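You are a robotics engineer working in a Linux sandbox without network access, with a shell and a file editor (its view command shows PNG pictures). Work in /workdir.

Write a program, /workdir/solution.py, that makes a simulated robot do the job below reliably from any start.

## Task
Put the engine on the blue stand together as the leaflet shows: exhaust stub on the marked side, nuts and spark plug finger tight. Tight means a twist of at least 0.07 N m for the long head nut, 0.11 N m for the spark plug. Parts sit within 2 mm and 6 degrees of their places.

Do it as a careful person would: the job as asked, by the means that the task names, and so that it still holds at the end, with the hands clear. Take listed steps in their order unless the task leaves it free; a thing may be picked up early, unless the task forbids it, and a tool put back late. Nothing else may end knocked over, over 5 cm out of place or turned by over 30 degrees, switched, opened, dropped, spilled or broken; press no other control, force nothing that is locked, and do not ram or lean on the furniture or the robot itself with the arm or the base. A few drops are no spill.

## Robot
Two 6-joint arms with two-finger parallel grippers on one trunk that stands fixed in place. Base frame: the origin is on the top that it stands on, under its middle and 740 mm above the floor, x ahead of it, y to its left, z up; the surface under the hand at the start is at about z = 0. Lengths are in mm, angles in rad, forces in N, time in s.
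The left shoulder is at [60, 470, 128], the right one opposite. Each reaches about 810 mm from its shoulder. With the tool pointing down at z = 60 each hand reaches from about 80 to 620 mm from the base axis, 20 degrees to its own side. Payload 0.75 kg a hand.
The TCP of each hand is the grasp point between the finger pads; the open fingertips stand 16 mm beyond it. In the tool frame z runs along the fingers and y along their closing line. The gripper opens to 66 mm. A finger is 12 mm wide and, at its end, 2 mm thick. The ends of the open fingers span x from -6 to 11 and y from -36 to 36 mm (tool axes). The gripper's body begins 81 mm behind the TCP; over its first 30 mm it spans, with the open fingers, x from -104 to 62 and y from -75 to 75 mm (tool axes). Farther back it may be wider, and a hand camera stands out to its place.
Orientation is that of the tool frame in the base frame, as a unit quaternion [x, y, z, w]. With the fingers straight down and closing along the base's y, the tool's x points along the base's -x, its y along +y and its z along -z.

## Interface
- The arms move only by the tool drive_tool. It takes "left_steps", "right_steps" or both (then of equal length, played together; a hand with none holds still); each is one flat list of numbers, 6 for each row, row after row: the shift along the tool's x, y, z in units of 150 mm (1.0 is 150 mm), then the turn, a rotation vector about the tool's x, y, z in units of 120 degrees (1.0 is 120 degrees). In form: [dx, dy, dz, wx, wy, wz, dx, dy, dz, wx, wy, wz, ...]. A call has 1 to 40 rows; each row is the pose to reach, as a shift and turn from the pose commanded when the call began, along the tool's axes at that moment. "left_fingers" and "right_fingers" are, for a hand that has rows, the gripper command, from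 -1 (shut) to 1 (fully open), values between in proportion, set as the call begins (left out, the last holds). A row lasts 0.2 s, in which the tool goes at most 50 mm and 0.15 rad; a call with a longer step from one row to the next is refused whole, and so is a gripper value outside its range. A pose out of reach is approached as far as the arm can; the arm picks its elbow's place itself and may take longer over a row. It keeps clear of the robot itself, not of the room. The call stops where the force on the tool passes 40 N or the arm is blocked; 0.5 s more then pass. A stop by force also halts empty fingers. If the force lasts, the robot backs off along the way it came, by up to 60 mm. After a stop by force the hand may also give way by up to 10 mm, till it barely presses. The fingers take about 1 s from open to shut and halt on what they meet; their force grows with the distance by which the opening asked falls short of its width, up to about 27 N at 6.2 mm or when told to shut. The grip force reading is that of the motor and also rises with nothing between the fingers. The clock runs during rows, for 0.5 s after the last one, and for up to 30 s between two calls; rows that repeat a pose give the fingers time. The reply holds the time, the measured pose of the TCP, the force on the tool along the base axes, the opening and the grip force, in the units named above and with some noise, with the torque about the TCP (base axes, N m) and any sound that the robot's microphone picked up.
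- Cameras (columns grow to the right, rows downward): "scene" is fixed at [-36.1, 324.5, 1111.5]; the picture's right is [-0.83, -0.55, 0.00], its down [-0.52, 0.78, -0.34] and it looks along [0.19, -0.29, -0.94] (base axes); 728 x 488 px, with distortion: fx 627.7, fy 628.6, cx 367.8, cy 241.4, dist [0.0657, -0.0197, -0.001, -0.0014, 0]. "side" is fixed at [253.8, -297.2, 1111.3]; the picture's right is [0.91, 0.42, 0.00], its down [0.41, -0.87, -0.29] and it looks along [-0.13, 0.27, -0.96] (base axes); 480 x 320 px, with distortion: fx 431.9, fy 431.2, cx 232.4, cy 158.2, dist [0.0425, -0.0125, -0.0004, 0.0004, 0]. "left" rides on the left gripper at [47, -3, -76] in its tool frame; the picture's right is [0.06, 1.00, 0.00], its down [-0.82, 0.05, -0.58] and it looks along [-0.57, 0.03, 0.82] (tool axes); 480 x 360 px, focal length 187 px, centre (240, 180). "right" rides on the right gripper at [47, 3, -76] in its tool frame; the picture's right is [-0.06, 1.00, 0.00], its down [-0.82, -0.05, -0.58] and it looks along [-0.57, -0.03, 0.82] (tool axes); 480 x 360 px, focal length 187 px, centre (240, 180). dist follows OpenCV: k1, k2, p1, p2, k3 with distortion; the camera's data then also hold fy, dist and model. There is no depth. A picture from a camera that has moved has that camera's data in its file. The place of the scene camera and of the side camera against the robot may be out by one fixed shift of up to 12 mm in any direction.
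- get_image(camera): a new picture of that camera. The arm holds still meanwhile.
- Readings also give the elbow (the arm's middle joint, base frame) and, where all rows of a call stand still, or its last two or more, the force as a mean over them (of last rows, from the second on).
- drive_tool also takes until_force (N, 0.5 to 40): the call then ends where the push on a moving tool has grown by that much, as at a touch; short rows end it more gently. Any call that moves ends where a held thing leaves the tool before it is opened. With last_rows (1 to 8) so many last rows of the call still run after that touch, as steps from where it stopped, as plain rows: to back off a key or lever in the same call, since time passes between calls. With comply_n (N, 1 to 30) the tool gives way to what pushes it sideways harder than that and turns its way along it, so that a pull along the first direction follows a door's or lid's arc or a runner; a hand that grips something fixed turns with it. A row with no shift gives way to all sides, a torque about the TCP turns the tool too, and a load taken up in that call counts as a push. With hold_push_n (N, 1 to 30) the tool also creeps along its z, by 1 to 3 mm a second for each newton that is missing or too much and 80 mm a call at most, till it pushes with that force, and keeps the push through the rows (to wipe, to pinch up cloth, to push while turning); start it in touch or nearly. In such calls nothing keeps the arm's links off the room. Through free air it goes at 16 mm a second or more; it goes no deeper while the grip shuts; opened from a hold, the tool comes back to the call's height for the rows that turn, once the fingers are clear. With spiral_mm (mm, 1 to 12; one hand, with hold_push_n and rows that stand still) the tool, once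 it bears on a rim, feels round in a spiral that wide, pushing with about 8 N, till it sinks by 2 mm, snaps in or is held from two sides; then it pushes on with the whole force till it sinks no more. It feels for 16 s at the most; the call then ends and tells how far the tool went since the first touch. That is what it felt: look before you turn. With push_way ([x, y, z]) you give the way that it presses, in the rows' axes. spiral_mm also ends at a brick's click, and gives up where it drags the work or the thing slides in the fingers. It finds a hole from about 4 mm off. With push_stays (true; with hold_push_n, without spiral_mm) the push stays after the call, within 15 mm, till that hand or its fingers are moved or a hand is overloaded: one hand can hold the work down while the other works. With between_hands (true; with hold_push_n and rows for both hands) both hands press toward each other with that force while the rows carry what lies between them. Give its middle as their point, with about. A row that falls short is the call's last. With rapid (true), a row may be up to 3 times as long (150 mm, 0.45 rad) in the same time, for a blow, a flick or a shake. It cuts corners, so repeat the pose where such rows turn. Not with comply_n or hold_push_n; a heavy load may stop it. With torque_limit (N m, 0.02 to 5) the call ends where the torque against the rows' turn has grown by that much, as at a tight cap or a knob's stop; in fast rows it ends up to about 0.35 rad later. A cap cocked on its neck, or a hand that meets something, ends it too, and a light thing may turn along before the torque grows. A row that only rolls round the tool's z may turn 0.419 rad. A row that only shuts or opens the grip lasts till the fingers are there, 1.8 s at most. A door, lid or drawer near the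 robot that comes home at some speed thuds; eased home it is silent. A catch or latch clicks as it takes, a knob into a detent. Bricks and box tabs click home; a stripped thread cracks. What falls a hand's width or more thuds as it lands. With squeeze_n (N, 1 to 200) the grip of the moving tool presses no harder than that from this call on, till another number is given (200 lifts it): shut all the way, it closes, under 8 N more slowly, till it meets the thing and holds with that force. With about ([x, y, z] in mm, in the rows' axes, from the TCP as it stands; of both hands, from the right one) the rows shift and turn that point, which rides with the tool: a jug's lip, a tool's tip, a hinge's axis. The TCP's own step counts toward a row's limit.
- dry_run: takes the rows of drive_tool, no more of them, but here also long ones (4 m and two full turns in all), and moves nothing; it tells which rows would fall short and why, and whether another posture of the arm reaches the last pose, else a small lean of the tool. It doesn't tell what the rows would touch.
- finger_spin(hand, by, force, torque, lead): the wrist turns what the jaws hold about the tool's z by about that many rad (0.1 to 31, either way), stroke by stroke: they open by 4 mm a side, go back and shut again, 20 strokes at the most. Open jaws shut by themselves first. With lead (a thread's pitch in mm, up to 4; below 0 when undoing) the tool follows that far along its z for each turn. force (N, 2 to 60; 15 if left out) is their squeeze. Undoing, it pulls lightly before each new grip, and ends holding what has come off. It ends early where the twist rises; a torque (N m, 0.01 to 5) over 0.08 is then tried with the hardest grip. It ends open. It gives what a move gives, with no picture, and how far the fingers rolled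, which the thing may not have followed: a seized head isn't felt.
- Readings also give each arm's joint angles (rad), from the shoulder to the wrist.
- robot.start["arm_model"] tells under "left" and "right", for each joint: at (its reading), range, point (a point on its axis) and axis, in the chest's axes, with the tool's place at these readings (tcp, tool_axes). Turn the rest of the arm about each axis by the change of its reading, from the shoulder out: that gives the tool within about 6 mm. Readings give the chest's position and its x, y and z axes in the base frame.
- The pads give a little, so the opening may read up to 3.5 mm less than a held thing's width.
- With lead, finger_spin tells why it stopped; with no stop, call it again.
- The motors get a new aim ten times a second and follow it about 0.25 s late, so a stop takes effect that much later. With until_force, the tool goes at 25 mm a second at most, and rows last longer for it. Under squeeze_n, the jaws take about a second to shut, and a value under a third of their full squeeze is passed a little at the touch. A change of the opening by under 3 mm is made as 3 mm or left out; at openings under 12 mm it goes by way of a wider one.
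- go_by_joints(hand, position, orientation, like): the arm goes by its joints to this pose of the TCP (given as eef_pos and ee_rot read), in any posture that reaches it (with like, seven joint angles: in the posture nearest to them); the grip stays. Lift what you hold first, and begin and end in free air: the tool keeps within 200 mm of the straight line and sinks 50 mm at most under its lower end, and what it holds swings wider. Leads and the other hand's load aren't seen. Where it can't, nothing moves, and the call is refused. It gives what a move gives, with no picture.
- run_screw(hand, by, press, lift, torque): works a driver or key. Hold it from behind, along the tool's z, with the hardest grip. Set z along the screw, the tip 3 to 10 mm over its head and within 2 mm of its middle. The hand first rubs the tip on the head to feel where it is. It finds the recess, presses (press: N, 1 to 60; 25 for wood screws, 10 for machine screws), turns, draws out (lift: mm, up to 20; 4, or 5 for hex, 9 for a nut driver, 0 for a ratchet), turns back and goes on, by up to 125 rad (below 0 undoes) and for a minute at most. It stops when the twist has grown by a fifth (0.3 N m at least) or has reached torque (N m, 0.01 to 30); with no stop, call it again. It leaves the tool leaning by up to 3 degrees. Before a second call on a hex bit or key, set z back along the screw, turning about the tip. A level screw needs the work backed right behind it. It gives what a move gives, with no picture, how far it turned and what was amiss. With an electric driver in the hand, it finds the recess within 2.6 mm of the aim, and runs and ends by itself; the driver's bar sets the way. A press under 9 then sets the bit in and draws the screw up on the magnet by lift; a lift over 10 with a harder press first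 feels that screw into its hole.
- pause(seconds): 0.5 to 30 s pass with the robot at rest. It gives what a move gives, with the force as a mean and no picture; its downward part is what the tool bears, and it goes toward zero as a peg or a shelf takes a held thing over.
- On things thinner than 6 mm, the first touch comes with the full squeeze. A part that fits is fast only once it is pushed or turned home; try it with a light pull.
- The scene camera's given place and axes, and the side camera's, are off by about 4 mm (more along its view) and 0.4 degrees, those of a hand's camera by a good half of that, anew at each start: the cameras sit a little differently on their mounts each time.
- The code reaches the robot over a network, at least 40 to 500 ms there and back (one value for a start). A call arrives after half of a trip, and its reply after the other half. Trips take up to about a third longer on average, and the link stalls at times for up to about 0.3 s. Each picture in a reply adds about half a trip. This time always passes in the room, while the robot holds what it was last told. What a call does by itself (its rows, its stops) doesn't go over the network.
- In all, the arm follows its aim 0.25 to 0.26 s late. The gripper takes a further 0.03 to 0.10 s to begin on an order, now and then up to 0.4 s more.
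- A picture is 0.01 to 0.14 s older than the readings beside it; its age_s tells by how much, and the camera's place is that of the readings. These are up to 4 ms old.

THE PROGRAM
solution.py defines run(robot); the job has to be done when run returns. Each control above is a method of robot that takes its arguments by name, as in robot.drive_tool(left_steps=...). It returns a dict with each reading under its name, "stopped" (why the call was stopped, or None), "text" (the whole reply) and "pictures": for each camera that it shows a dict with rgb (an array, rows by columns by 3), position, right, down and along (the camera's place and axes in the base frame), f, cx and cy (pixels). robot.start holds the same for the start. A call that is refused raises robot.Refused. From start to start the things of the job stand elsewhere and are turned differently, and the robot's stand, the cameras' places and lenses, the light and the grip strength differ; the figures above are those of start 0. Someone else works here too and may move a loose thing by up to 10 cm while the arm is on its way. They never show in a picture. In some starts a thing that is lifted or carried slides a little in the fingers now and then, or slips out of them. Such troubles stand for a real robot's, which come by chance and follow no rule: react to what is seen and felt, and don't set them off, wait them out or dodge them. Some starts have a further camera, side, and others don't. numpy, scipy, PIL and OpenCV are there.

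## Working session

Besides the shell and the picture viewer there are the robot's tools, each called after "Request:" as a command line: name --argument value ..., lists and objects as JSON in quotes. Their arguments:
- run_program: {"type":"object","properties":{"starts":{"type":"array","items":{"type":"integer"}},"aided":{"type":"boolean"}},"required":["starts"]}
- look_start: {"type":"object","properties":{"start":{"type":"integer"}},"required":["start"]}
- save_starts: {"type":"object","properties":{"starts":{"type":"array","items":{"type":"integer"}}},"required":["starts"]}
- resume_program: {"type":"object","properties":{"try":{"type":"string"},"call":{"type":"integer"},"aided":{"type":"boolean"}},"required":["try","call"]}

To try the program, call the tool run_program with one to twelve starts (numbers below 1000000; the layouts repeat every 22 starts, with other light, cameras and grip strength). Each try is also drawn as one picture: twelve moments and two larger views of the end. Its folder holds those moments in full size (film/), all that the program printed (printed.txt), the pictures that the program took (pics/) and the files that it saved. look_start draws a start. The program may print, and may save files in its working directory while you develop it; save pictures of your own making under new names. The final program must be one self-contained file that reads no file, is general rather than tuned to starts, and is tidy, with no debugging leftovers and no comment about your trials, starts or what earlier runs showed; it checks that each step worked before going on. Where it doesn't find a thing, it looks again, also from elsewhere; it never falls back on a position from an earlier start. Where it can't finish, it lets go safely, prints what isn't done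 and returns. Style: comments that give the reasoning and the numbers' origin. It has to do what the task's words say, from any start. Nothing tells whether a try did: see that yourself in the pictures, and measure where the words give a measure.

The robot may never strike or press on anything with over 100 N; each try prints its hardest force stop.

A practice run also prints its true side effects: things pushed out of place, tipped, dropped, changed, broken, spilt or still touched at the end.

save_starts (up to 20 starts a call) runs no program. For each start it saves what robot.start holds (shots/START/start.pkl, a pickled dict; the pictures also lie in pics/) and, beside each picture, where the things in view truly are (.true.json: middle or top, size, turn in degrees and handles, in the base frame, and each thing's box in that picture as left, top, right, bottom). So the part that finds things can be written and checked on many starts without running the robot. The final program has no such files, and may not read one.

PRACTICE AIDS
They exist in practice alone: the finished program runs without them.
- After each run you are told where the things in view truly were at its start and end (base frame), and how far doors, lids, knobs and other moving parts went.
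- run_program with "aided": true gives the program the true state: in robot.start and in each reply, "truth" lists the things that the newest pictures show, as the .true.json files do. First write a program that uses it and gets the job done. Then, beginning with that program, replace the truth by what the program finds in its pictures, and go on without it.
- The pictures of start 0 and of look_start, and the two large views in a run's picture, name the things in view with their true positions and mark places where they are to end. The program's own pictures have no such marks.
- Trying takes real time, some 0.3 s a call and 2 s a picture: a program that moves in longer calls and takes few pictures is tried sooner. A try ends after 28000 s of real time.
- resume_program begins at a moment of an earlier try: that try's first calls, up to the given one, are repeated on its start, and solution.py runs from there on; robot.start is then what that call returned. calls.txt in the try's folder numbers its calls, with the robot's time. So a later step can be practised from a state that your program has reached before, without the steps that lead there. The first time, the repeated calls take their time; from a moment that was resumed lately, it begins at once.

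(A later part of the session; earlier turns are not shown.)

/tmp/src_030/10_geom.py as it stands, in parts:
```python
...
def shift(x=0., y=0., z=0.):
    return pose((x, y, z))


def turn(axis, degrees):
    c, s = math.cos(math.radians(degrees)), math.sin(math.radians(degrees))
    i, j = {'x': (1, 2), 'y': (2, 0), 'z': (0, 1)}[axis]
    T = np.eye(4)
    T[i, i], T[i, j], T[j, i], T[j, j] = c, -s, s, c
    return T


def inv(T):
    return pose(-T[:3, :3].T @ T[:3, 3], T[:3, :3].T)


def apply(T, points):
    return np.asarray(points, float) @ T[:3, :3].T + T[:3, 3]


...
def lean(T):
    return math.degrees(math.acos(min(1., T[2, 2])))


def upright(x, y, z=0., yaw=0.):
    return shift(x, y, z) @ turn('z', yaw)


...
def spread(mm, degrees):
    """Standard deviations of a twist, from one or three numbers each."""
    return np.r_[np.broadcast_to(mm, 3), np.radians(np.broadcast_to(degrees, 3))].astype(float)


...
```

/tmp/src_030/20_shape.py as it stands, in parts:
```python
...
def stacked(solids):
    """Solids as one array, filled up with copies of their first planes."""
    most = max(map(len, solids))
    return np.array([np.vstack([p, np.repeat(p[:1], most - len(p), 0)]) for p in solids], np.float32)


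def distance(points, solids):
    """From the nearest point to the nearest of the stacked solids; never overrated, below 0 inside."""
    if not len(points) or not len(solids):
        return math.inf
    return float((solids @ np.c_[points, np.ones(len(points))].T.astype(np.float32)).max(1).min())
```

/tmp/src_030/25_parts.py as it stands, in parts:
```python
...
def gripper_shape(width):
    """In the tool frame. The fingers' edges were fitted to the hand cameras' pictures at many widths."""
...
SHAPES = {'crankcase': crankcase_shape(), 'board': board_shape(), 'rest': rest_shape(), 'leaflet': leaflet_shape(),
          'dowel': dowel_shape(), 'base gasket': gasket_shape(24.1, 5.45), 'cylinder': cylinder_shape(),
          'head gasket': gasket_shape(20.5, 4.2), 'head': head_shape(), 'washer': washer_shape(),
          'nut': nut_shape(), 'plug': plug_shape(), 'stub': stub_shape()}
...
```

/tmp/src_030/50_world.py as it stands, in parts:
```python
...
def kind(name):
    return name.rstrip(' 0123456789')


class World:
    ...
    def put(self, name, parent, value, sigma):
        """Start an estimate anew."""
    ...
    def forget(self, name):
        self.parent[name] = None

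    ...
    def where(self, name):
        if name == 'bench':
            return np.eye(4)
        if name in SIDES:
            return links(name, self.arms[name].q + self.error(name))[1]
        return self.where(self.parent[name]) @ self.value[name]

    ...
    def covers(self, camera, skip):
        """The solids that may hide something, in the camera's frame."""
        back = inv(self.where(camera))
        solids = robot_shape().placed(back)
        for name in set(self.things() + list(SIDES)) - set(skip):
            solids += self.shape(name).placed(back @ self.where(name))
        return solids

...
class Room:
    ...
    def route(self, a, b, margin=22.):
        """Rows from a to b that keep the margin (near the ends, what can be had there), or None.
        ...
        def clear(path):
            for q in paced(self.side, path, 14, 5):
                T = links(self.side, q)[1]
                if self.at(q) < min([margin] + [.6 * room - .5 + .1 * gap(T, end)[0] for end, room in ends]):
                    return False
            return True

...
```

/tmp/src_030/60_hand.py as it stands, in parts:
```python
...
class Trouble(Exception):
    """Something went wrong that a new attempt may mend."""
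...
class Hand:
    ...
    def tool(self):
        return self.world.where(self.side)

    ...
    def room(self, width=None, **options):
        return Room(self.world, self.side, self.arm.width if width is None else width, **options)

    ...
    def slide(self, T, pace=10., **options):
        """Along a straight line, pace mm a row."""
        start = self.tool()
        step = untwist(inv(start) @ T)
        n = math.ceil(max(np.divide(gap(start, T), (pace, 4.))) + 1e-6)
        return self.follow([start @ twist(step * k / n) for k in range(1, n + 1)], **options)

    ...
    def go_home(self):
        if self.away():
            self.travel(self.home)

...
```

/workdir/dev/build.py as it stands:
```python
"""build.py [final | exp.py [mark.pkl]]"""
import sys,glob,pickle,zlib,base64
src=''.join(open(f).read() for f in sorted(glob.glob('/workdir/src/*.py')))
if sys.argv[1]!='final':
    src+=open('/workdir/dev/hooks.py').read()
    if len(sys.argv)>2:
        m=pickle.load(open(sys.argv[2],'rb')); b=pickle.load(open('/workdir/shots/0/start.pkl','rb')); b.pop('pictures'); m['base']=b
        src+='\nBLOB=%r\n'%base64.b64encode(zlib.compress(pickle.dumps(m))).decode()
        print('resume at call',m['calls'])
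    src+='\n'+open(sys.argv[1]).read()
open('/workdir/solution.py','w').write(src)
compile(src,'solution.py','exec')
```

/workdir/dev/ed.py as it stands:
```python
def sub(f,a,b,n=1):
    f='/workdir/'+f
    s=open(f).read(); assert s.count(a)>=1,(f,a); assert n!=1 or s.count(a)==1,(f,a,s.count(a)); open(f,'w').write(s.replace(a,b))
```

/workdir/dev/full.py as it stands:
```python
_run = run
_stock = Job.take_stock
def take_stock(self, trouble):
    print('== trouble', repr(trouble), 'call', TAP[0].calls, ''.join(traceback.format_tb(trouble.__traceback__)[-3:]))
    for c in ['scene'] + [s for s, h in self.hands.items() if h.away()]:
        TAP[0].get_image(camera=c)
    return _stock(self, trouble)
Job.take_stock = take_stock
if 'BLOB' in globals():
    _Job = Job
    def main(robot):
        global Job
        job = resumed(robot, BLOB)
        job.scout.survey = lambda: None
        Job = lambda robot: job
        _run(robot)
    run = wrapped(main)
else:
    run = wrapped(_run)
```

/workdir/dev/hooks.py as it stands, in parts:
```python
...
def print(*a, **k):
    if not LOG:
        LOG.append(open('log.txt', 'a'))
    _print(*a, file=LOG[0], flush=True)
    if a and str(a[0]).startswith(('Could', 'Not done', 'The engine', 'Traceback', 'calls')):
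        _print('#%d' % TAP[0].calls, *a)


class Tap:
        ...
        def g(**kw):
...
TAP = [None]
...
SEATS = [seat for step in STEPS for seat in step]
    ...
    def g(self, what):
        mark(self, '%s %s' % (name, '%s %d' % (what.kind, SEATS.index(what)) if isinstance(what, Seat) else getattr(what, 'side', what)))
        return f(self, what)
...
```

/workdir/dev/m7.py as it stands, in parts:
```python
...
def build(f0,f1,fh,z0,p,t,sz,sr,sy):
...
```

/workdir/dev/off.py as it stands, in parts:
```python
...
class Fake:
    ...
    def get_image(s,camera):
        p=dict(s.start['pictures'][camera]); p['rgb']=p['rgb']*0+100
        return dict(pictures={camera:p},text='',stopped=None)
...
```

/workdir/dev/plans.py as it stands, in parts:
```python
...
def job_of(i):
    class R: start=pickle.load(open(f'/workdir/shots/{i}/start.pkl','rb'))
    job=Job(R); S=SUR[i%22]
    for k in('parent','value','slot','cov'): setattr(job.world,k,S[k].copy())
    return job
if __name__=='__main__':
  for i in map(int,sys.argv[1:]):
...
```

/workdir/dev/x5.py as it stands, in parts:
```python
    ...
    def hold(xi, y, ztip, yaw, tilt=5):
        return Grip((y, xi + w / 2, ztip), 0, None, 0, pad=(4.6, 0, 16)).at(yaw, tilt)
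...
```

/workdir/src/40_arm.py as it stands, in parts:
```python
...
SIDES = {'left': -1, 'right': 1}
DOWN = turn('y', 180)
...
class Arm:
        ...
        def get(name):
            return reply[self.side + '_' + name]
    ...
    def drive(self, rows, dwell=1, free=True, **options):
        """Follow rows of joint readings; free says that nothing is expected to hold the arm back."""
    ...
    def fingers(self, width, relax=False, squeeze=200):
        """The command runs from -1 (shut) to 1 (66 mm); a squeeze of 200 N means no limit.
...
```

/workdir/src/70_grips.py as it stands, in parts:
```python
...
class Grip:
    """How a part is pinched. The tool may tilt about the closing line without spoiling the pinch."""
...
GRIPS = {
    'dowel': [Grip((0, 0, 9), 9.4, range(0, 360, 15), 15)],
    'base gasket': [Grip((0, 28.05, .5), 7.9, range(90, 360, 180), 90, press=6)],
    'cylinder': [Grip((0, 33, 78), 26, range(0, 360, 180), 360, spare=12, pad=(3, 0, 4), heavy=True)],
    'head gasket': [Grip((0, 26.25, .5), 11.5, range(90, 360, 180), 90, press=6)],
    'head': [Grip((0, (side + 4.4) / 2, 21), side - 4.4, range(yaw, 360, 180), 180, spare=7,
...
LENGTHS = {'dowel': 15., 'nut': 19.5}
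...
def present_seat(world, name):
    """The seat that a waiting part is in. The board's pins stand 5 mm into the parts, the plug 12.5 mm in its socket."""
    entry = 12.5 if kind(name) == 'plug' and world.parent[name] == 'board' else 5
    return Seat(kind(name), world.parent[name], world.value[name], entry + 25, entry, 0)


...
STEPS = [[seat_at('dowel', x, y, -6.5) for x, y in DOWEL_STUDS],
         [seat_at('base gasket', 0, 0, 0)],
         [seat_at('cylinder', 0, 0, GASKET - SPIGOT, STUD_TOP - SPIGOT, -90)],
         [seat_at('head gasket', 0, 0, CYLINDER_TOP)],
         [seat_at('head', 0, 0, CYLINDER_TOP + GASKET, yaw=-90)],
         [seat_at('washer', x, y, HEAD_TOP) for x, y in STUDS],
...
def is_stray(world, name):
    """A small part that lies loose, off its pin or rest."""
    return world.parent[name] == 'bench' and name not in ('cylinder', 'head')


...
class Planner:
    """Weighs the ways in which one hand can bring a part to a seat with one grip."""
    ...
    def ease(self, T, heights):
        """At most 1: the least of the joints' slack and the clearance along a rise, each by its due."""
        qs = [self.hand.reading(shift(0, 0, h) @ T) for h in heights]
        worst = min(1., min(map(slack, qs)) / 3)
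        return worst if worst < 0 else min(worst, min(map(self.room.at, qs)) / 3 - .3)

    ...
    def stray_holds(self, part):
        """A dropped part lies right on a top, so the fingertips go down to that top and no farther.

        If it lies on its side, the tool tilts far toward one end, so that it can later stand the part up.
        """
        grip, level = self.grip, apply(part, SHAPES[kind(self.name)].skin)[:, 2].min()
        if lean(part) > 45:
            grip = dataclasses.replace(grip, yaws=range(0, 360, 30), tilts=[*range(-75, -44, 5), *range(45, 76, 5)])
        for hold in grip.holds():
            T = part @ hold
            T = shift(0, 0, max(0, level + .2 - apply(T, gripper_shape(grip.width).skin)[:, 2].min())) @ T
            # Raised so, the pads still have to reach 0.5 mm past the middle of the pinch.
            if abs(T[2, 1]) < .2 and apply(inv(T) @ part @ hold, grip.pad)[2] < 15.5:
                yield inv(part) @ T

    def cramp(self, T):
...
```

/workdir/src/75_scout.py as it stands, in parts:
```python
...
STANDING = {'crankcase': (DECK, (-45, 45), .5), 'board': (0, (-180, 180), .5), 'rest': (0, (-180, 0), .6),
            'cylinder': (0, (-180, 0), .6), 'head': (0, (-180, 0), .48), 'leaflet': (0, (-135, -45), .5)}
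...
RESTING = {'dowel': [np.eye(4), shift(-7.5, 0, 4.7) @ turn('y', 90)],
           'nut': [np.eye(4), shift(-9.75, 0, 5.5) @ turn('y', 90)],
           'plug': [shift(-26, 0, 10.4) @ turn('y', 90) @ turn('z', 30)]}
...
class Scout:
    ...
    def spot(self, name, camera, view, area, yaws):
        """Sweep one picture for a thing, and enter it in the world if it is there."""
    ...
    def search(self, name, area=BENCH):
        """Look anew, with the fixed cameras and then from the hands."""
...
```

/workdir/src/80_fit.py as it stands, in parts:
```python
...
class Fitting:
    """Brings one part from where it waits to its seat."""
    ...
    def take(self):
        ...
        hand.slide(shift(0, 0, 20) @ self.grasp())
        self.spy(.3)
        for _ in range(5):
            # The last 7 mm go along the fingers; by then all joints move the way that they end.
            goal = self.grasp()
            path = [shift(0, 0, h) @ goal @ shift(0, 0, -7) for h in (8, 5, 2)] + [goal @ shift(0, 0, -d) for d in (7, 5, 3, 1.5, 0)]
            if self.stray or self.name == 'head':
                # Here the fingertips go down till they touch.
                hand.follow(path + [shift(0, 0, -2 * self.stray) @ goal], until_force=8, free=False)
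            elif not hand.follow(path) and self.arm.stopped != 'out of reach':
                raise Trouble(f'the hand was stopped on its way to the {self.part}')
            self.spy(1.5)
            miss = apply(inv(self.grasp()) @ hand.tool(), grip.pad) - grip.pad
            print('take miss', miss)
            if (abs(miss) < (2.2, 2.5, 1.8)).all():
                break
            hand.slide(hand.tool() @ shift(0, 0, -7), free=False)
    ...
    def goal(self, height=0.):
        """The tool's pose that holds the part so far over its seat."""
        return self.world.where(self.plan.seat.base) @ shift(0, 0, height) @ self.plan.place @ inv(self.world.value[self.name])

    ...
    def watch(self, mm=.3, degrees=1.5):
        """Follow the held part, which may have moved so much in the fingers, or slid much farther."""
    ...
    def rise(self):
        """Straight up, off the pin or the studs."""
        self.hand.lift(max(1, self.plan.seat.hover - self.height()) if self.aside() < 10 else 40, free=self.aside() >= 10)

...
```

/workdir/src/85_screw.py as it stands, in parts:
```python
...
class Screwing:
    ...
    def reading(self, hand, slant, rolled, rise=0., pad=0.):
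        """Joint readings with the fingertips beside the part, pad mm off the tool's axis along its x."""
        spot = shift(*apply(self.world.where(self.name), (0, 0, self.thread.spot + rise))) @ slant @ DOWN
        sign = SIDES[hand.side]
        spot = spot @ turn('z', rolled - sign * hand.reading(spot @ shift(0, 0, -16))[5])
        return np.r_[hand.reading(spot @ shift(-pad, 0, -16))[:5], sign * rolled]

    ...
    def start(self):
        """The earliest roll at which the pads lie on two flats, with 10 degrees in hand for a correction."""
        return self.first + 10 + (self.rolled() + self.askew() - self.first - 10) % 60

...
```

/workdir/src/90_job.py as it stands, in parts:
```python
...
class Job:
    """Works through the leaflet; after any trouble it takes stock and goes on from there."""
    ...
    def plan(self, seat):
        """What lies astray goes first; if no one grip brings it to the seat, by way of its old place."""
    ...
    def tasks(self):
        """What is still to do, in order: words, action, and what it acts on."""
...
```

```bash
cd /workdir; cat /tmp/s_nut.txt | tail -12; pkill -f strays.py; cat > dev/chaos.py <<'EOF'
# ---- self-made drops, to practise the recovery
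import re
START = int(re.search(r'start(\d+)', os.getcwd()).group(1))
CAP = 6000
DROPS = list(PLAN.get(START, []))
SKIP = START in PLAN

def truth_of(name, tag):
    for c in ('scene', 'side'):
        if c in TAP[0].start['pictures']:
            r = TAP[0].get_image(camera=c)
            things = r.get('truth') or []
            print('== truth', tag, c, [t for t in things if kind(name).split()[-1] in str(t.get('name', t))][:5] if isinstance(things, list) else things)
            break

_carry = Fitting.carry
def carry(self):
    todo = next((d for d in DROPS if d[0] == self.part), None)
    if todo and not self.stray:
        DROPS.remove(todo)
        self.rise(); self.watch(.4, 2)
        rows = self.hand.room().route(self.arm.q, self.hand.reading(self.goal(self.plan.seat.hover)))
        k = max(1, int(round(todo[1] * len(rows))))
        self.arm.drive(rows[:k])
        if len(todo) > 2:
            self.hand.slide(shift(*todo[2]) @ self.hand.tool())
        print('== chaos drop', self.name, todo, self.world.where(self.name)[:3, 3])
        self.arm.fingers(self.arm.width + 9); self.arm.fingers(0)
        JOB[0].failures[self.name] = 2
        DROPPED.append(self.name)
        raise Trouble('chaos')
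    return _carry(self)
Fitting.carry = carry
DROPPED, JOB = [], [None]

_find = Job.find
def find(self, name):
    try:
        _find(self, name)
        print('== found', name, self.world.parent[name], self.world.where(name)[:3, 3], 'lean %.0f' % lean(self.world.where(name)), 'call', TAP[0].calls)
    finally:
        if name in DROPPED:
            DROPPED.remove(name)
            for h in self.hands.values():
                h.go_home()
            truth_of(name, name)
Job.find = find

if SKIP:
    def screw(self, seat):
        self.tight.add(seat)
    Job.screw = screw

_work = Job.work
def work(self):
    JOB[0] = self
    for _ in range(6):
        _work(self)
        task = next(self.tasks(), None)
        if task is None:
            return
        what = task[2]
        part = what.kind if isinstance(what, Seat) else kind(what) if isinstance(what, str) else None
        if part not in GRIPS or part in STANDING:
            return
        seat = next(s for s in SEATS if s.kind == part and s not in self.fitted)
        name = what if isinstance(what, str) else next((n for n in self.world.things() if kind(n) == part and is_stray(self.world, n)), None)
        print('== chaos gives up', name, 'call', TAP[0].calls)
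        if name is None:
            return
        self.lost.pop(name, None); self.world.forget(name); self.fitted[seat] = name
        self.failures.clear()
Job.work = work
EOF
cat > dev/chaos1.py <<'EOF'
PLAN = {
 200: [('dowel', .3), ('cylinder', .3), ('washer', .5), ('plug', .3)],
 201: [('base gasket', .4), ('head', .3), ('washer', .2), ('nut', .6)],
 202: [('dowel', .6), ('cylinder', .6), ('washer', .7), ('plug', .6)],
 203: [('head gasket', 1, (3, -6, 0)), ('head', .6), ('washer', .35), ('nut', .3)],
 205: [('dowel', .8), ('cylinder', .8), ('washer', .85), ('plug', .8)],
 207: [('base gasket', .2), ('head', .8), ('washer', .6), ('nut', .85)],
 209: [('dowel', .15), ('cylinder', 1, (5, 3, 0)), ('washer', .1), ('plug', .15)],
 212: [('head gasket', .5), ('head', 1, (-3, -6, 0)), ('washer', 1, (8, 5, 0)), ('nut', 1, (7, 7, 0))],
 214: [('dowel', .45), ('cylinder', .45), ('washer', .4), ('plug', .45)],
 216: [('base gasket', .7), ('head', .45), ('washer', .3), ('nut', .45)],
 218: [('dowel', 1, (8, 0, 0)), ('cylinder', .7), ('head', .7), ('plug', 1, (10, 0, 0))],
}
EOF
cat dev/full.py dev/chaos1.py dev/chaos.py > /tmp/exp.py
cd dev; python3 - <<'EOF'
from ed import sub
sub('src/70_grips.py', "Grip((0, 28.05, .5), 7.9", "Grip((0, 28.05, .75), 7.9")
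sub('src/70_grips.py', "Grip((0, 26.25, .5), 11.5", "Grip((0, 26.25, .75), 11.5")
EOF
cd ..; python3 dev/build.py dev/full.py; cd dev; (timeout 200 python3 strays.py washer > /tmp/s_a.txt 2>&1 &) ; timeout 200 python3 strays.py "base gasket" > /tmp/s_b.txt 2>&1; cat /tmp/s_a.txt /tmp/s_b.txt; cat ../shots/0/pics/*scene.true.json | head -c 1500
```

```text
0 [ 109. -133.] 11.5 336 engine [ -85. -149.] ('right', 'crankcase', np.float64(3.3), -75) 1s
4 [ 185. -107.] 0.0 15 engine [ -11. -134.] ('right', 'crankcase', np.float64(3.3), -25) 2s
17 [ 220. -100.] 0.0 6 engine [  12. -115.] ('right', 'crankcase', np.float64(3.3), 20) 2s
2 [ 224. -109.] 0.0 303 engine [  31. -122.] ('right', 'crankcase', np.float64(3.4), -75) 1s
13 [196. -75.] 11.5 199 engine [  7. -93.] ('right', 'crankcase', np.float64(3.4), -25) 2s
16 [ 139. -116.] 0.0 279 engine [-70. -40.] ('right', 'crankcase', np.float64(3.9), 0) 7s
0 [ 230. -101.] 0.0 184 engine [  36. -116.] ('right', 'crankcase', np.float64(3.4), -75) 0s
13 [ 169. -126.] 11.5 353 engine [ -20. -144.] ('right', 'crankcase', np.float64(3.3), -75) 0s
0 [120. -66.] 0.0 212 engine [-74. -81.] ('right', 'crankcase', np.float64(3.2), -25) 2s
21 [ 312. -177.] 12.0 208 engine [ 116. -197.] ('right', 'crankcase', np.float64(3.3), -75) 1s
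20 [202. -90.] 11.5 59 engine [  -5. -110.] ('right', 'crankcase', np.float64(3.1), -75) 1s
nut 24 24
18 [ 273. -243.] 0.0 293 engine [  70. -165.] ('right', 'crankcase', np.float64(3.4), 0) 0s
14 [ 229. -106.] 0.0 337 engine [ 34. -85.] ('right', 'crankcase', np.float64(3.8), 0) 6s
6 [ 152. -149.] 0.0 263 engine [ -38. -175.] ('right', 'crankcase', np.float64(3.0), 0) 0s
18 [ 320. -334.] 11.5 233 engine [ 116. -256.] ('right', 'crankcase', np.float64(3.6), 0) 0s
18 [114.  29.] 0.0 49 engine [-90. 107.] None 0s
14 [245.  98.] 0.0 30 engine [ 51. 119.] None 0s
8 [114. 256.] 0.0 38 engine [-78. 244.] None 0s
18 [187.  90.] 0.0 344 engine [-16. 169.] None 0s
4 [142.  92.] 4.5 320 engine [-54.  64.] None 0s
10 [108. 222.] 0.0 296 engine [-87. 193.] None 0s
17 [156.  75.] 5.0 340 engine [-52.  60.] None 0s
9 [ 71. 205.] 11.5 114 engine [-120.  189.] None 0s
1 [152.  88.] 4.0 276 engine [-51.  56.] None 0s
4 [131. 184.] 0.0 166 engine [-65. 157.] None 0s
16 [ 160. -204.] 11.5 293 engine [ -49. -128.] None 0s
11 [150. 166.] 0.0 23 engine [-55. 146.] None 0s
12 [111. 172.] 0.0 31 engine [-87. 137.] None 0s
18 [203.  57.] 0.0 116 engine [ -1. 135.] None 0s
13 [169. 135.] 0.0 195 engine [-20. 117.] None 0s
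17 [199. 151.] 0.0 192 engine [ -9. 136.] None 0s
5 [160.  63.] 4.0 46 engine [-35.  37.] None 0s
17 [152.  71.] 5.0 311 engine [-56.  57.] None 0s
3 [132.  85.] 4.5 220 engine [-57.  70.] None 0s
12 [140. 193.] 0.0 324 engine [-57. 158.] None 0s
6 [114. 137.] 0.0 187 engine [-76. 111.] None 0s
7 [166. 204.] 0.0 340 engine [-33. 193.] None 0s
2 [99. 11.] 0.0 273 engine [-94.  -2.] None 0s
3 [ 41. 162.] 11.5 299 engine [-149.  147.] None 0s
base gasket 0 24
{"time_s": 0.0, "things": [{"name": "dowel sleeve", "centre": [44.0, -169.0, 20.0], "size": [10.0, 10.0, 15.0], "yaw": -70.0, "tilt": 0, "foot_top_z": [12.0, 27.0], "box": [479, 211, 485, 219]}, {"name": "dowel sleeve", "centre": [61.0, -216.0, 20.0], "size": [10.0, 10.0, 15.0], "yaw": -70.0, "tilt": 0, "foot_top_z": [12.0, 27.0], "box": [483, 188, 490, 195]}, {"name": "base gasket", "centre": [99.0, 252.0, 22.0], "size": [64.0, 64.0, 1.0], "yaw": -100.0, "tilt": 0, "foot_top_z": [21.0, 22.0], "box": [304, 365, 355, 416]}, {"name": "cylinder", "centre": [280.0, 133.0, 39.0], "size": [70.0, 102.0, 78.0], "yaw": -79.0, "tilt": 0, "foot_top_z": [0.0, 78.0], "box": [248, 241, 313, 300]}, {"name": "head gasket", "centre": [80.0, 149.0, 22.0], "size": [64.0, 64.0, 1.0], "yaw": -100.0, "tilt": 0, "foot_top_z": [21.0, 22.0], "box": [348, 322, 396, 370]}, {"name": "cylinder head", "centre": [206.0, 376.0, 11.0], "size": [70.0, 92.0, 22.0], "yaw": -98.0, "tilt": 0, "foot_top_z": [0.0, 22.0], "box": [204, 387, 267, 451]}, {"name": "head washer", "centre": [91.0, -152.0, 22.0], "size": [14.0, 14.0, 2.0], "yaw": -70.0, "tilt": 0, "foot_top_z": [21.0, 23.0], "box": [452, 205, 460, 212]}, {"name": "head washer", "centre": [108.0, -199.0, 22.0], "size": [14.0, 14.0, 2.0], "yaw": -70.0, "tilt": 0, "foot_top_z": [21.0, 23.0], "box": [458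, 181, 465, 189]}, {"name": "head washer", "centre": [125.0, -246.0, 22.0], "size": [14.0, 14.0, 2.0], "yaw": -70.0, "tilt": 0, "foot_top_z": [21.0, 23.0], "bo
```

```bash
cd /workdir; grep -n "def gasket_shape" -A14 src/25_parts.py; grep -n "def washer_shape" -A10 src/25_parts.py; cat /tmp/s_a.txt | tail -22
```

```text
42:def gasket_shape(bore, hole):
43-    s = Shape(2)
44-    s.outline(32, 32, 7.7, .5)
45-    s.circle(0, 0, .5, bore)
46-    for x, y in STUDS:
47-        s.circle(x, y, .5, hole)
48-    # It hides next to nothing, so it needs no solid, but it mustn't be carried into a stud.
49-    s.skin = s.edges[::2, :3]
50-    return s
51-
52-
53-def cylinder_shape():
54-    s = Shape(2)
55-    top = CYLINDER_HEIGHT
56-    s.outline(35, 46, 14.5, top)
121:def washer_shape():
122-    s = Shape(1.2)
123-    s.circle(0, 0, 2, 7.05)
124-    s.circle(0, 0, 2, 3.7)
125-    s.block(7, 7, 7, .3, 2)
126-    return s
127-
128-
129-def plug_shape():
130-    s = Shape(1.5)
131-    s.circle(0, 0, 2.6, 7)
18 [ 273. -243.] 0.0 293 engine [  70. -165.] ('right', 'crankcase', np.float64(3.4), 0) 0s
14 [ 229. -106.] 0.0 337 engine [ 34. -85.] ('right', 'crankcase', np.float64(3.8), 0) 6s
6 [ 152. -149.] 0.0 263 engine [ -38. -175.] ('right', 'crankcase', np.float64(3.0), 0) 0s
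18 [ 320. -334.] 11.5 233 engine [ 116. -256.] ('right', 'crankcase', np.float64(3.6), 0) 0s
5 [148. -92.] 12.0 247 engine [ -48. -118.] ('right', 'crankcase', np.float64(3.1), -25) 3s
20 [181. -42.] 4.0 260 engine [-26. -62.] ('right', 'crankcase', np.float64(3.2), -20) 4s
```

```bash
cd /workdir; pkill -f strays.py; cd dev; python3 - <<'EOF'
from ed import sub
sub('src/25_parts.py', "    s.skin = s.edges[::2, :3]\n", "    s.skin = s.edges[::2, :3] * (1, 1, 0)\n")
sub('src/70_grips.py', "tilts=[*range(-75, -44, 5), *range(45, 76, 5)])", "tilts=[*range(-90, -44, 5), *range(45, 91, 5)])")
EOF
cd ..; python3 dev/build.py dev/full.py; cat > dev/strays.py <<'EOF'
from plans import *
def samples(part,n,seed=0):
  rng=np.random.default_rng(seed)
  for trial in range(n):
    i=int(rng.integers(22)); job=job_of(i); W=job.world
    seat=None
    for step in STEPS:
        for s in step:
            waiting=[n for n in W.things() if kind(n)==s.kind and W.parent[n]!='crankcase']
            if s.kind==part: seat=step[int(rng.integers(len(step)))]; break
            W.put(waiting[0],'crankcase',s.place,spread(1,1)); job.fitted[s]=waiting[0]
        if seat: break
    name=waiting[0]; job.homes[name]=present_seat(W,name)
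    for o in waiting[1:]: W.forget(o)
    a,b=W.where(name)[:2,3],W.where('crankcase')[:2,3]; W.forget(name)
    solids=stacked(W.covers('bench',SIDES))
    while True:
        p=a+(b-a)*rng.uniform(0,1)+rng.normal(0,35,2); yaw=rng.uniform(0,360)
        rest=RESTING.get(part,[np.eye(4)])[-1]
        good=[lv for lv in (0,5,12) if distance(apply(upright(*p,lv+.7,yaw)@rest,SHAPES[part].skin),solids)>0]
        if good and distance(np.array([[*p,z] for z in range(30,200,10)]),solids)>0: break
    T=upright(*p,good[0],yaw)@rest
    W.put(name,'bench',T,spread(1,1))
    yield i,job,name,seat,p,b,yaw,good[0]
if __name__=='__main__':
  part=sys.argv[1]; tot=collections.Counter()
  for i,job,name,seat,p,b,yaw,lv in samples(part,30):
    W=job.world; T=W.where(name); t0=time.process_time()
    P=job.plan(seat); g=GRIPS[part][0]
    def can(way,width):
        mid=apply(T,(0,0,g.spot[2])); mid[2]=lv+.3
        for h in job.hands.values():
            pl=Planner(h,name,seat,dataclasses.replace(g,width=width))
            for f in (0,180):
                for t in range(-50,51,10):
                    X=upright(*mid,way+f)@turn('y',t)@DOWN@shift(-4,0,-16); X=shift(0,0,lv+.2-apply(X,gripper_shape(width).skin)[:,2].min())@X
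                    if pl.ease(X,(3,15,40,80))>0: return True
        return False
    a,l=can(yaw,g.width),can(yaw+90,LENGTHS.get(part,g.width))
    tot['direct']+=P is not None; tot['across']+=a or P is not None; tot['any']+=a or l or P is not None
    print(i,p.round(),lv,round(yaw),'engine',(p-b).round(), None if P is None else (P.hand.side,P.seat.base,round(P.merit,1),round(math.degrees(math.asin(P.hold[2,0])))),a,l,'%.0fs'%(time.process_time()-t0),flush=True)
  print(part,tot)
EOF
cd dev; for k in nut plug; do (timeout 250 python3 strays.py $k > /tmp/s_$k.txt 2>&1 &) ; done; sleep 75;  cat /tmp/s_nut.txt | sed 's/np.float64//'; tail -1 /tmp/s_plug.txt; for k in washer "base gasket"; do (timeout 250 python3 strays.py "$k" > "/tmp/s_$k.txt" 2>&1 &) ; done; sleep 100; tail -n1 /tmp/s_washer.txt "/tmp/s_base gasket.txt"
```

```text
18 [ 303. -238.] 0 293 engine [ 100. -160.] ('right', 'crankcase', (3.5), 80) True True 1s
14 [ 235. -109.] 0 337 engine [ 41. -89.] ('right', 'crankcase', (3.0), -55) True True 1s
6 [ 219. -171.] 12 263 engine [  29. -196.] ('right', 'crankcase', (2.4), 70) False True 0s
18 [ 354. -319.] 12 233 engine [ 151. -241.] ('right', 'crankcase', (3.7), -90) True True 1s
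5 [186. -87.] 12 247 engine [ -10. -113.] ('right', 'crankcase', (2.7), 70) True True 0s
20 [214. -73.] 0 320 engine [  7. -92.] None False True 0s
1 [ 88. -16.] 0 214 engine [-115.  -47.] None False True 0s
11 [ 281. -106.] 12 86 engine [  76. -127.] ('right', 'crankcase', (3.7), 90) True True 0s
17 [163. -55.] 5 146 engine [-44. -70.] ('right', 'crankcase', (2.8), -45) True False 0s
21 [ 279. -155.] 12 242 engine [  83. -176.] ('right', 'crankcase', (3.4), 80) True True 0s
19 [ 161. -113.] 0 226 engine [ 20. -86.] None False True 1s
16 [ 218. -142.] 5 264 engine [  9. -65.] ('right', 'crankcase', (3.1), -65) True False 1s
16 [ 173. -145.] 5 289 engine [-35. -69.] ('right', 'crankcase', (3.1), -70) True False 0s
3 [104. -92.] 0 335 engine [ -86. -107.] ('right', 'crankcase', (3.2), -70) True False 1s
15 [136. -11.] 0 259 engine [-66. -32.] None False False 0s
6 [175. -45.] 5 211 engine [-15. -71.] None False True 0s
18 [ 168. -136.] 5 52 engine [-35. -57.] None False False 1s
18 [ 218. -145.] 5 28 engine [ 14. -66.] None False True 0s
5 [185. -87.] 12 46 engine [ -10. -113.] ('right', 'crankcase', (2.7), -80) True False 0s
0 [ 132. -173.] 12 176 engine [ -62. -188.] ('right', 'crankcase', (3.6), -85) True True 1s
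10 [215. -50.] 5 358 engine [ 20. -79.] None False True 1s
16 [ 265. -135.] 5 240 engine [ 56. -58.] None False False 0s
11 [156.  45.] 5 89 engine [-49.  25.] None False False 0s
12 [181. -86.] 12 353 engine [ -17. -120.] ('right', 'crankcase', (3.4), 80) True True 1s
0 [122. -82.] 0 212 engine [-72. -98.] None False True 0s
21 [ 306. -170.] 12 208 engine [ 110. -191.] ('right', 'crankcase', (3.7), 90) True True 1s
20 [180. -69.] 0 142 engine [-28. -89.] ('right', 'crankcase', (3.0), 65) True False 1s
21 [274. -95.] 0 330 engine [  79. -115.] ('right', 'crankcase', (3.7), 90) True True 1s
6 [262. -42.] 5 228 engine [ 72. -68.] ('right', 'crankcase', (3.0), -45) True True 0s
21 [ 312. -169.] 12 256 engine [ 116. -190.] ('right', 'crankcase', (3.7), 90) True True 1s
nut Counter({'any': 26, 'direct': 19, 'across': 19})
plug Counter({'any': 23, 'across': 13, 'direct': 10})
==> /tmp/s_washer.txt <==
washer Counter({'any': 21, 'across': 16, 'direct': 7})

==> /tmp/s_base gasket.txt <==
base gasket Counter({'any': 19, 'across': 15, 'direct': 8})
```

```bash
cd /workdir/dev; python3 - <<'EOF'
from ed import sub
sub('src/70_grips.py', """            T = part @ hold
            T = shift(0, 0, max(0, level + .2 - apply(T, gripper_shape(grip.width).skin)[:, 2].min())) @ T
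            # Raised so, the pads still have to reach 0.5 mm past the middle of the pinch.
            if abs(T[2, 1]) < .2 and apply(inv(T) @ part @ hold, grip.pad)[2] < 15.5:
                yield inv(part) @ T
""", """            T, spot = part @ hold, apply(part @ hold, grip.pad)
            if abs(T[2, 1]) < .2:
                T = shift(0, 0, max(0, level + .2 - apply(T, gripper_shape(grip.width).skin)[:, 2].min())) @ T
                # Of a tilted fingertip, only the lower corner reaches a flat part.
                if apply(inv(T), spot)[2] > 15.5:
                    corner = min(apply(T, [(0, 0, 15.8), (8.3, 0, 15.8)]), key=lambda point: point[2])
                    T = shift(*(spot - corner)[:2]) @ T
                yield inv(part) @ T
""")
sub('src/80_fit.py', "[shift(0, 0, -2 * self.stray) @ goal]", "[shift(0, 0, -4 * self.stray) @ goal]")
sub('src/70_grips.py', """        if lean(part) > 45:
            grip = dataclasses.replace(grip, yaws=range(0, 360, 30), tilts=[*range(-90, -44, 5), *range(45, 91, 5)])
""", """        if lean(part) > 45:
            grip = dataclasses.replace(grip, yaws=range(0, 360, 30), tilts=[*range(-90, -44, 5), *range(45, 91, 5)])
        elif grip.period == 90:
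            grip = dataclasses.replace(grip, yaws=range(0, 360, 90))
""")
sub('dev/chaos.py', """            things = r.get('truth') or []
            print('== truth', tag, c, [t for t in things if kind(name).split()[-1] in str(t.get('name', t))][:5] if isinstance(things, list) else things)
""", """            try:
                things = r.get('truth') or []
                things = things['things'] if isinstance(things, dict) else things
                print('== truth', tag, c, [(t['name'], t.get('centre'), t.get('tilt')) for t in things if kind(name).split()[-1] in t['name']])
            except Exception:
                print('== truth?', str(r.get('truth'))[:600])
""")
EOF
cd ..; python3 dev/build.py dev/full.py; cd dev;  for k in washer "base gasket"; do (timeout 250 python3 strays.py "$k" > "/tmp/s_$k.txt" 2>&1 &) ; done; sleep 130; tail -n12 /tmp/s_washer.txt "/tmp/s_base gasket.txt" | sed 's/np.float64//'
```

```text
==> /tmp/s_washer.txt <==
1 [103. -45.] 0 226 engine [-100.  -77.] ('right', 'crankcase', (3.0), -35) False True 1s
15 [ 241. -173.] 12 305 engine [  38. -195.] ('right', 'crankcase', (3.4), 10) True True 2s
20 [189. -71.] 0 296 engine [-19. -90.] ('right', 'crankcase', (3.1), 25) True False 1s
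17 [195. -48.] 5 28 engine [-13. -63.] ('right', 'crankcase', (2.8), -45) False True 1s
5 [149. -82.] 12 46 engine [ -46. -109.] ('right', 'crankcase', (3.0), -25) False True 1s
0 [  88. -189.] 12 176 engine [-106. -204.] ('right', 'crankcase', (3.5), -20) True False 1s
10 [200. -24.] 5 311 engine [  5. -53.] None False False 6s
14 [132. -29.] 5 114 engine [-63.  -8.] None False False 3s
1 [140.  55.] 5 89 engine [-63.  23.] None False False 3s
12 [145.  15.] 5 142 engine [-53. -19.] None False False 3s
19 [  38. -132.] 12 206 engine [-103. -105.] ('right', 'crankcase', (3.1), -40) False False 1s
washer Counter({'across': 24, 'any': 24, 'direct': 23})

==> /tmp/s_base gasket.txt <==
12 [203. 153.] 0 140 engine [  5. 119.] ('left', 'crankcase', (2.5), 0) True True 0s
20 [157. 145.] 0 330 engine [-50. 125.] ('left', 'crankcase', (2.5), 0) True True 1s
1 [87. 97.] 12 243 engine [-116.   65.] ('left', 'crankcase', (1.1), -45) True False 0s
7 [96. 87.] 12 347 engine [-102.   76.] ('left', 'crankcase', (1.0), -25) False True 0s
6 [167. 102.] 5 301 engine [-23.  77.] None False False 1s
1 [130. 207.] 12 255 engine [-74. 176.] ('left', 'crankcase', (2.7), 0) False True 1s
8 [142. 196.] 0 195 engine [-51. 184.] ('left', 'crankcase', (2.5), 0) True True 0s
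12 [ 87. 222.] 12 307 engine [-110.  187.] ('left', 'crankcase', (2.5), -15) True True 1s
2 [141.  -1.] 5 351 engine [-52. -14.] None False False 1s
9 [138.  29.] 5 311 engine [-53.  13.] None False False 1s
11 [162.  94.] 5 205 engine [-43.  73.] ('left', 'crankcase', (1.3), 25) False False 0s
base gasket Counter({'any': 23, 'direct': 22, 'across': 22})
```

```bash
cd /workdir; cat dev/off2.py | head -50; cd dev; timeout 500 python3 off2.py 19 2>&1 | tail -15
```

```text
# blind run through the whole flow: every look succeeds (or fails at random), parts are where believed
from off import *
import off,random
g=off.g; random.seed(int(sys.argv[2]) if len(sys.argv)>2 else 0); P=float(sys.argv[3]) if len(sys.argv)>3 else 0
real=g['World'].see
def see(self,view,camera,name,others=(),**kw):
    if g['TAP'][0].calls==0: return real(self,view,camera,name,others,**kw)
    return .1 if random.random()<P and g["TAP"][0].calls>30 and name not in STANDING else .8
g['World'].see=see
F=g['Fitting']; take=F.take; CUR=[0]
def t(self): CUR[0]=self.grip.width-1; return take(self)
F.take=t
dt=Fake.drive_tool
def drive_tool(s,**kw):
    for h in SIDES:
        if kw.get(h+'_fingers')==-1: kw[h+'_fingers']=CUR[0]/33-1
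    r=dt(s,**kw) if not any(h+'_steps' in kw and not np.reshape(kw[h+'_steps'],(-1,6))[:,:5].any() and np.any(kw[h+'_steps']) for h in SIDES) else roll(s,**kw)
    return r
def roll(s,**kw):
    for h in SIDES:
        if h+'_steps' in kw:
            a=kw[h+'_steps'][-1]*120; s.cmd[h]=s.cmd[h]@turn('z',a); T=links(h,joints(h,s.cmd[h])+np.array([0,.7,.5,0,0,0]))[1]
            s.r[h+'_eef_pos']=T[:3,3]; s.r[h+'_ee_rot']=Rotation.from_matrix(T[:3,:3]).as_quat()
    return dict(s.r,text='')
Fake.drive_tool=drive_tool
g['Screwing'].tighten=lambda self:(self.centre(pad=3.5),.2)[1]
os.makedirs('/tmp/off',exist_ok=True); os.chdir('/tmp/off'); g['run'](Fake(int(sys.argv[1])))
#760 The engine is together.
#760 calls 760 robot s 0.0 real s 45 cpu 45 rss 224
```

```bash
cd /workdir; sed -i "s/g\['Screwing'\].tighten=lambda self:(self.centre(pad=3.5),.2)\[1\]/g['Screwing'].tighten=lambda self:(self.wedges and (self.square_up(),print('SQ',lean(self.slant),self.askew(),self.hand.tool()[2,1])),self.centre(pad=3.5),.2)[2]/" dev/off2.py; cd dev; timeout 500 python3 off2.py 19 2>&1 | tail -15; cd ..; cat dev/full.py dev/chaos1.py dev/chaos.py > /tmp/exp.py; python3 dev/build.py /tmp/exp.py; rm -rf /tmp/src_031; cp -r src /tmp/src_031
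```

```text
#767 The engine is together.
#767 calls 767 robot s 0.0 real s 46 cpu 46 rss 223
```

```bash
cd /workdir; grep -h "SQ\|stance" /tmp/off/log.txt dev/log.txt 2>/dev/null | tail -9
```

```text
stance right 6 -170 170
SQ 6.000000000000026 0.07788325586912848 0.01563011163041899
stance right 16 -170 170
SQ 15.999999999999995 -2.389123710741437 0.026758945900208123
stance right 20 -170 170
SQ 19.999999999999993 -4.618087746543736 0.020309635006186814
stance right 4 -170 170
stance right 12 -170 170
SQ 11.999999999999988 -1.8015595663065405 0.022770594318711437
```

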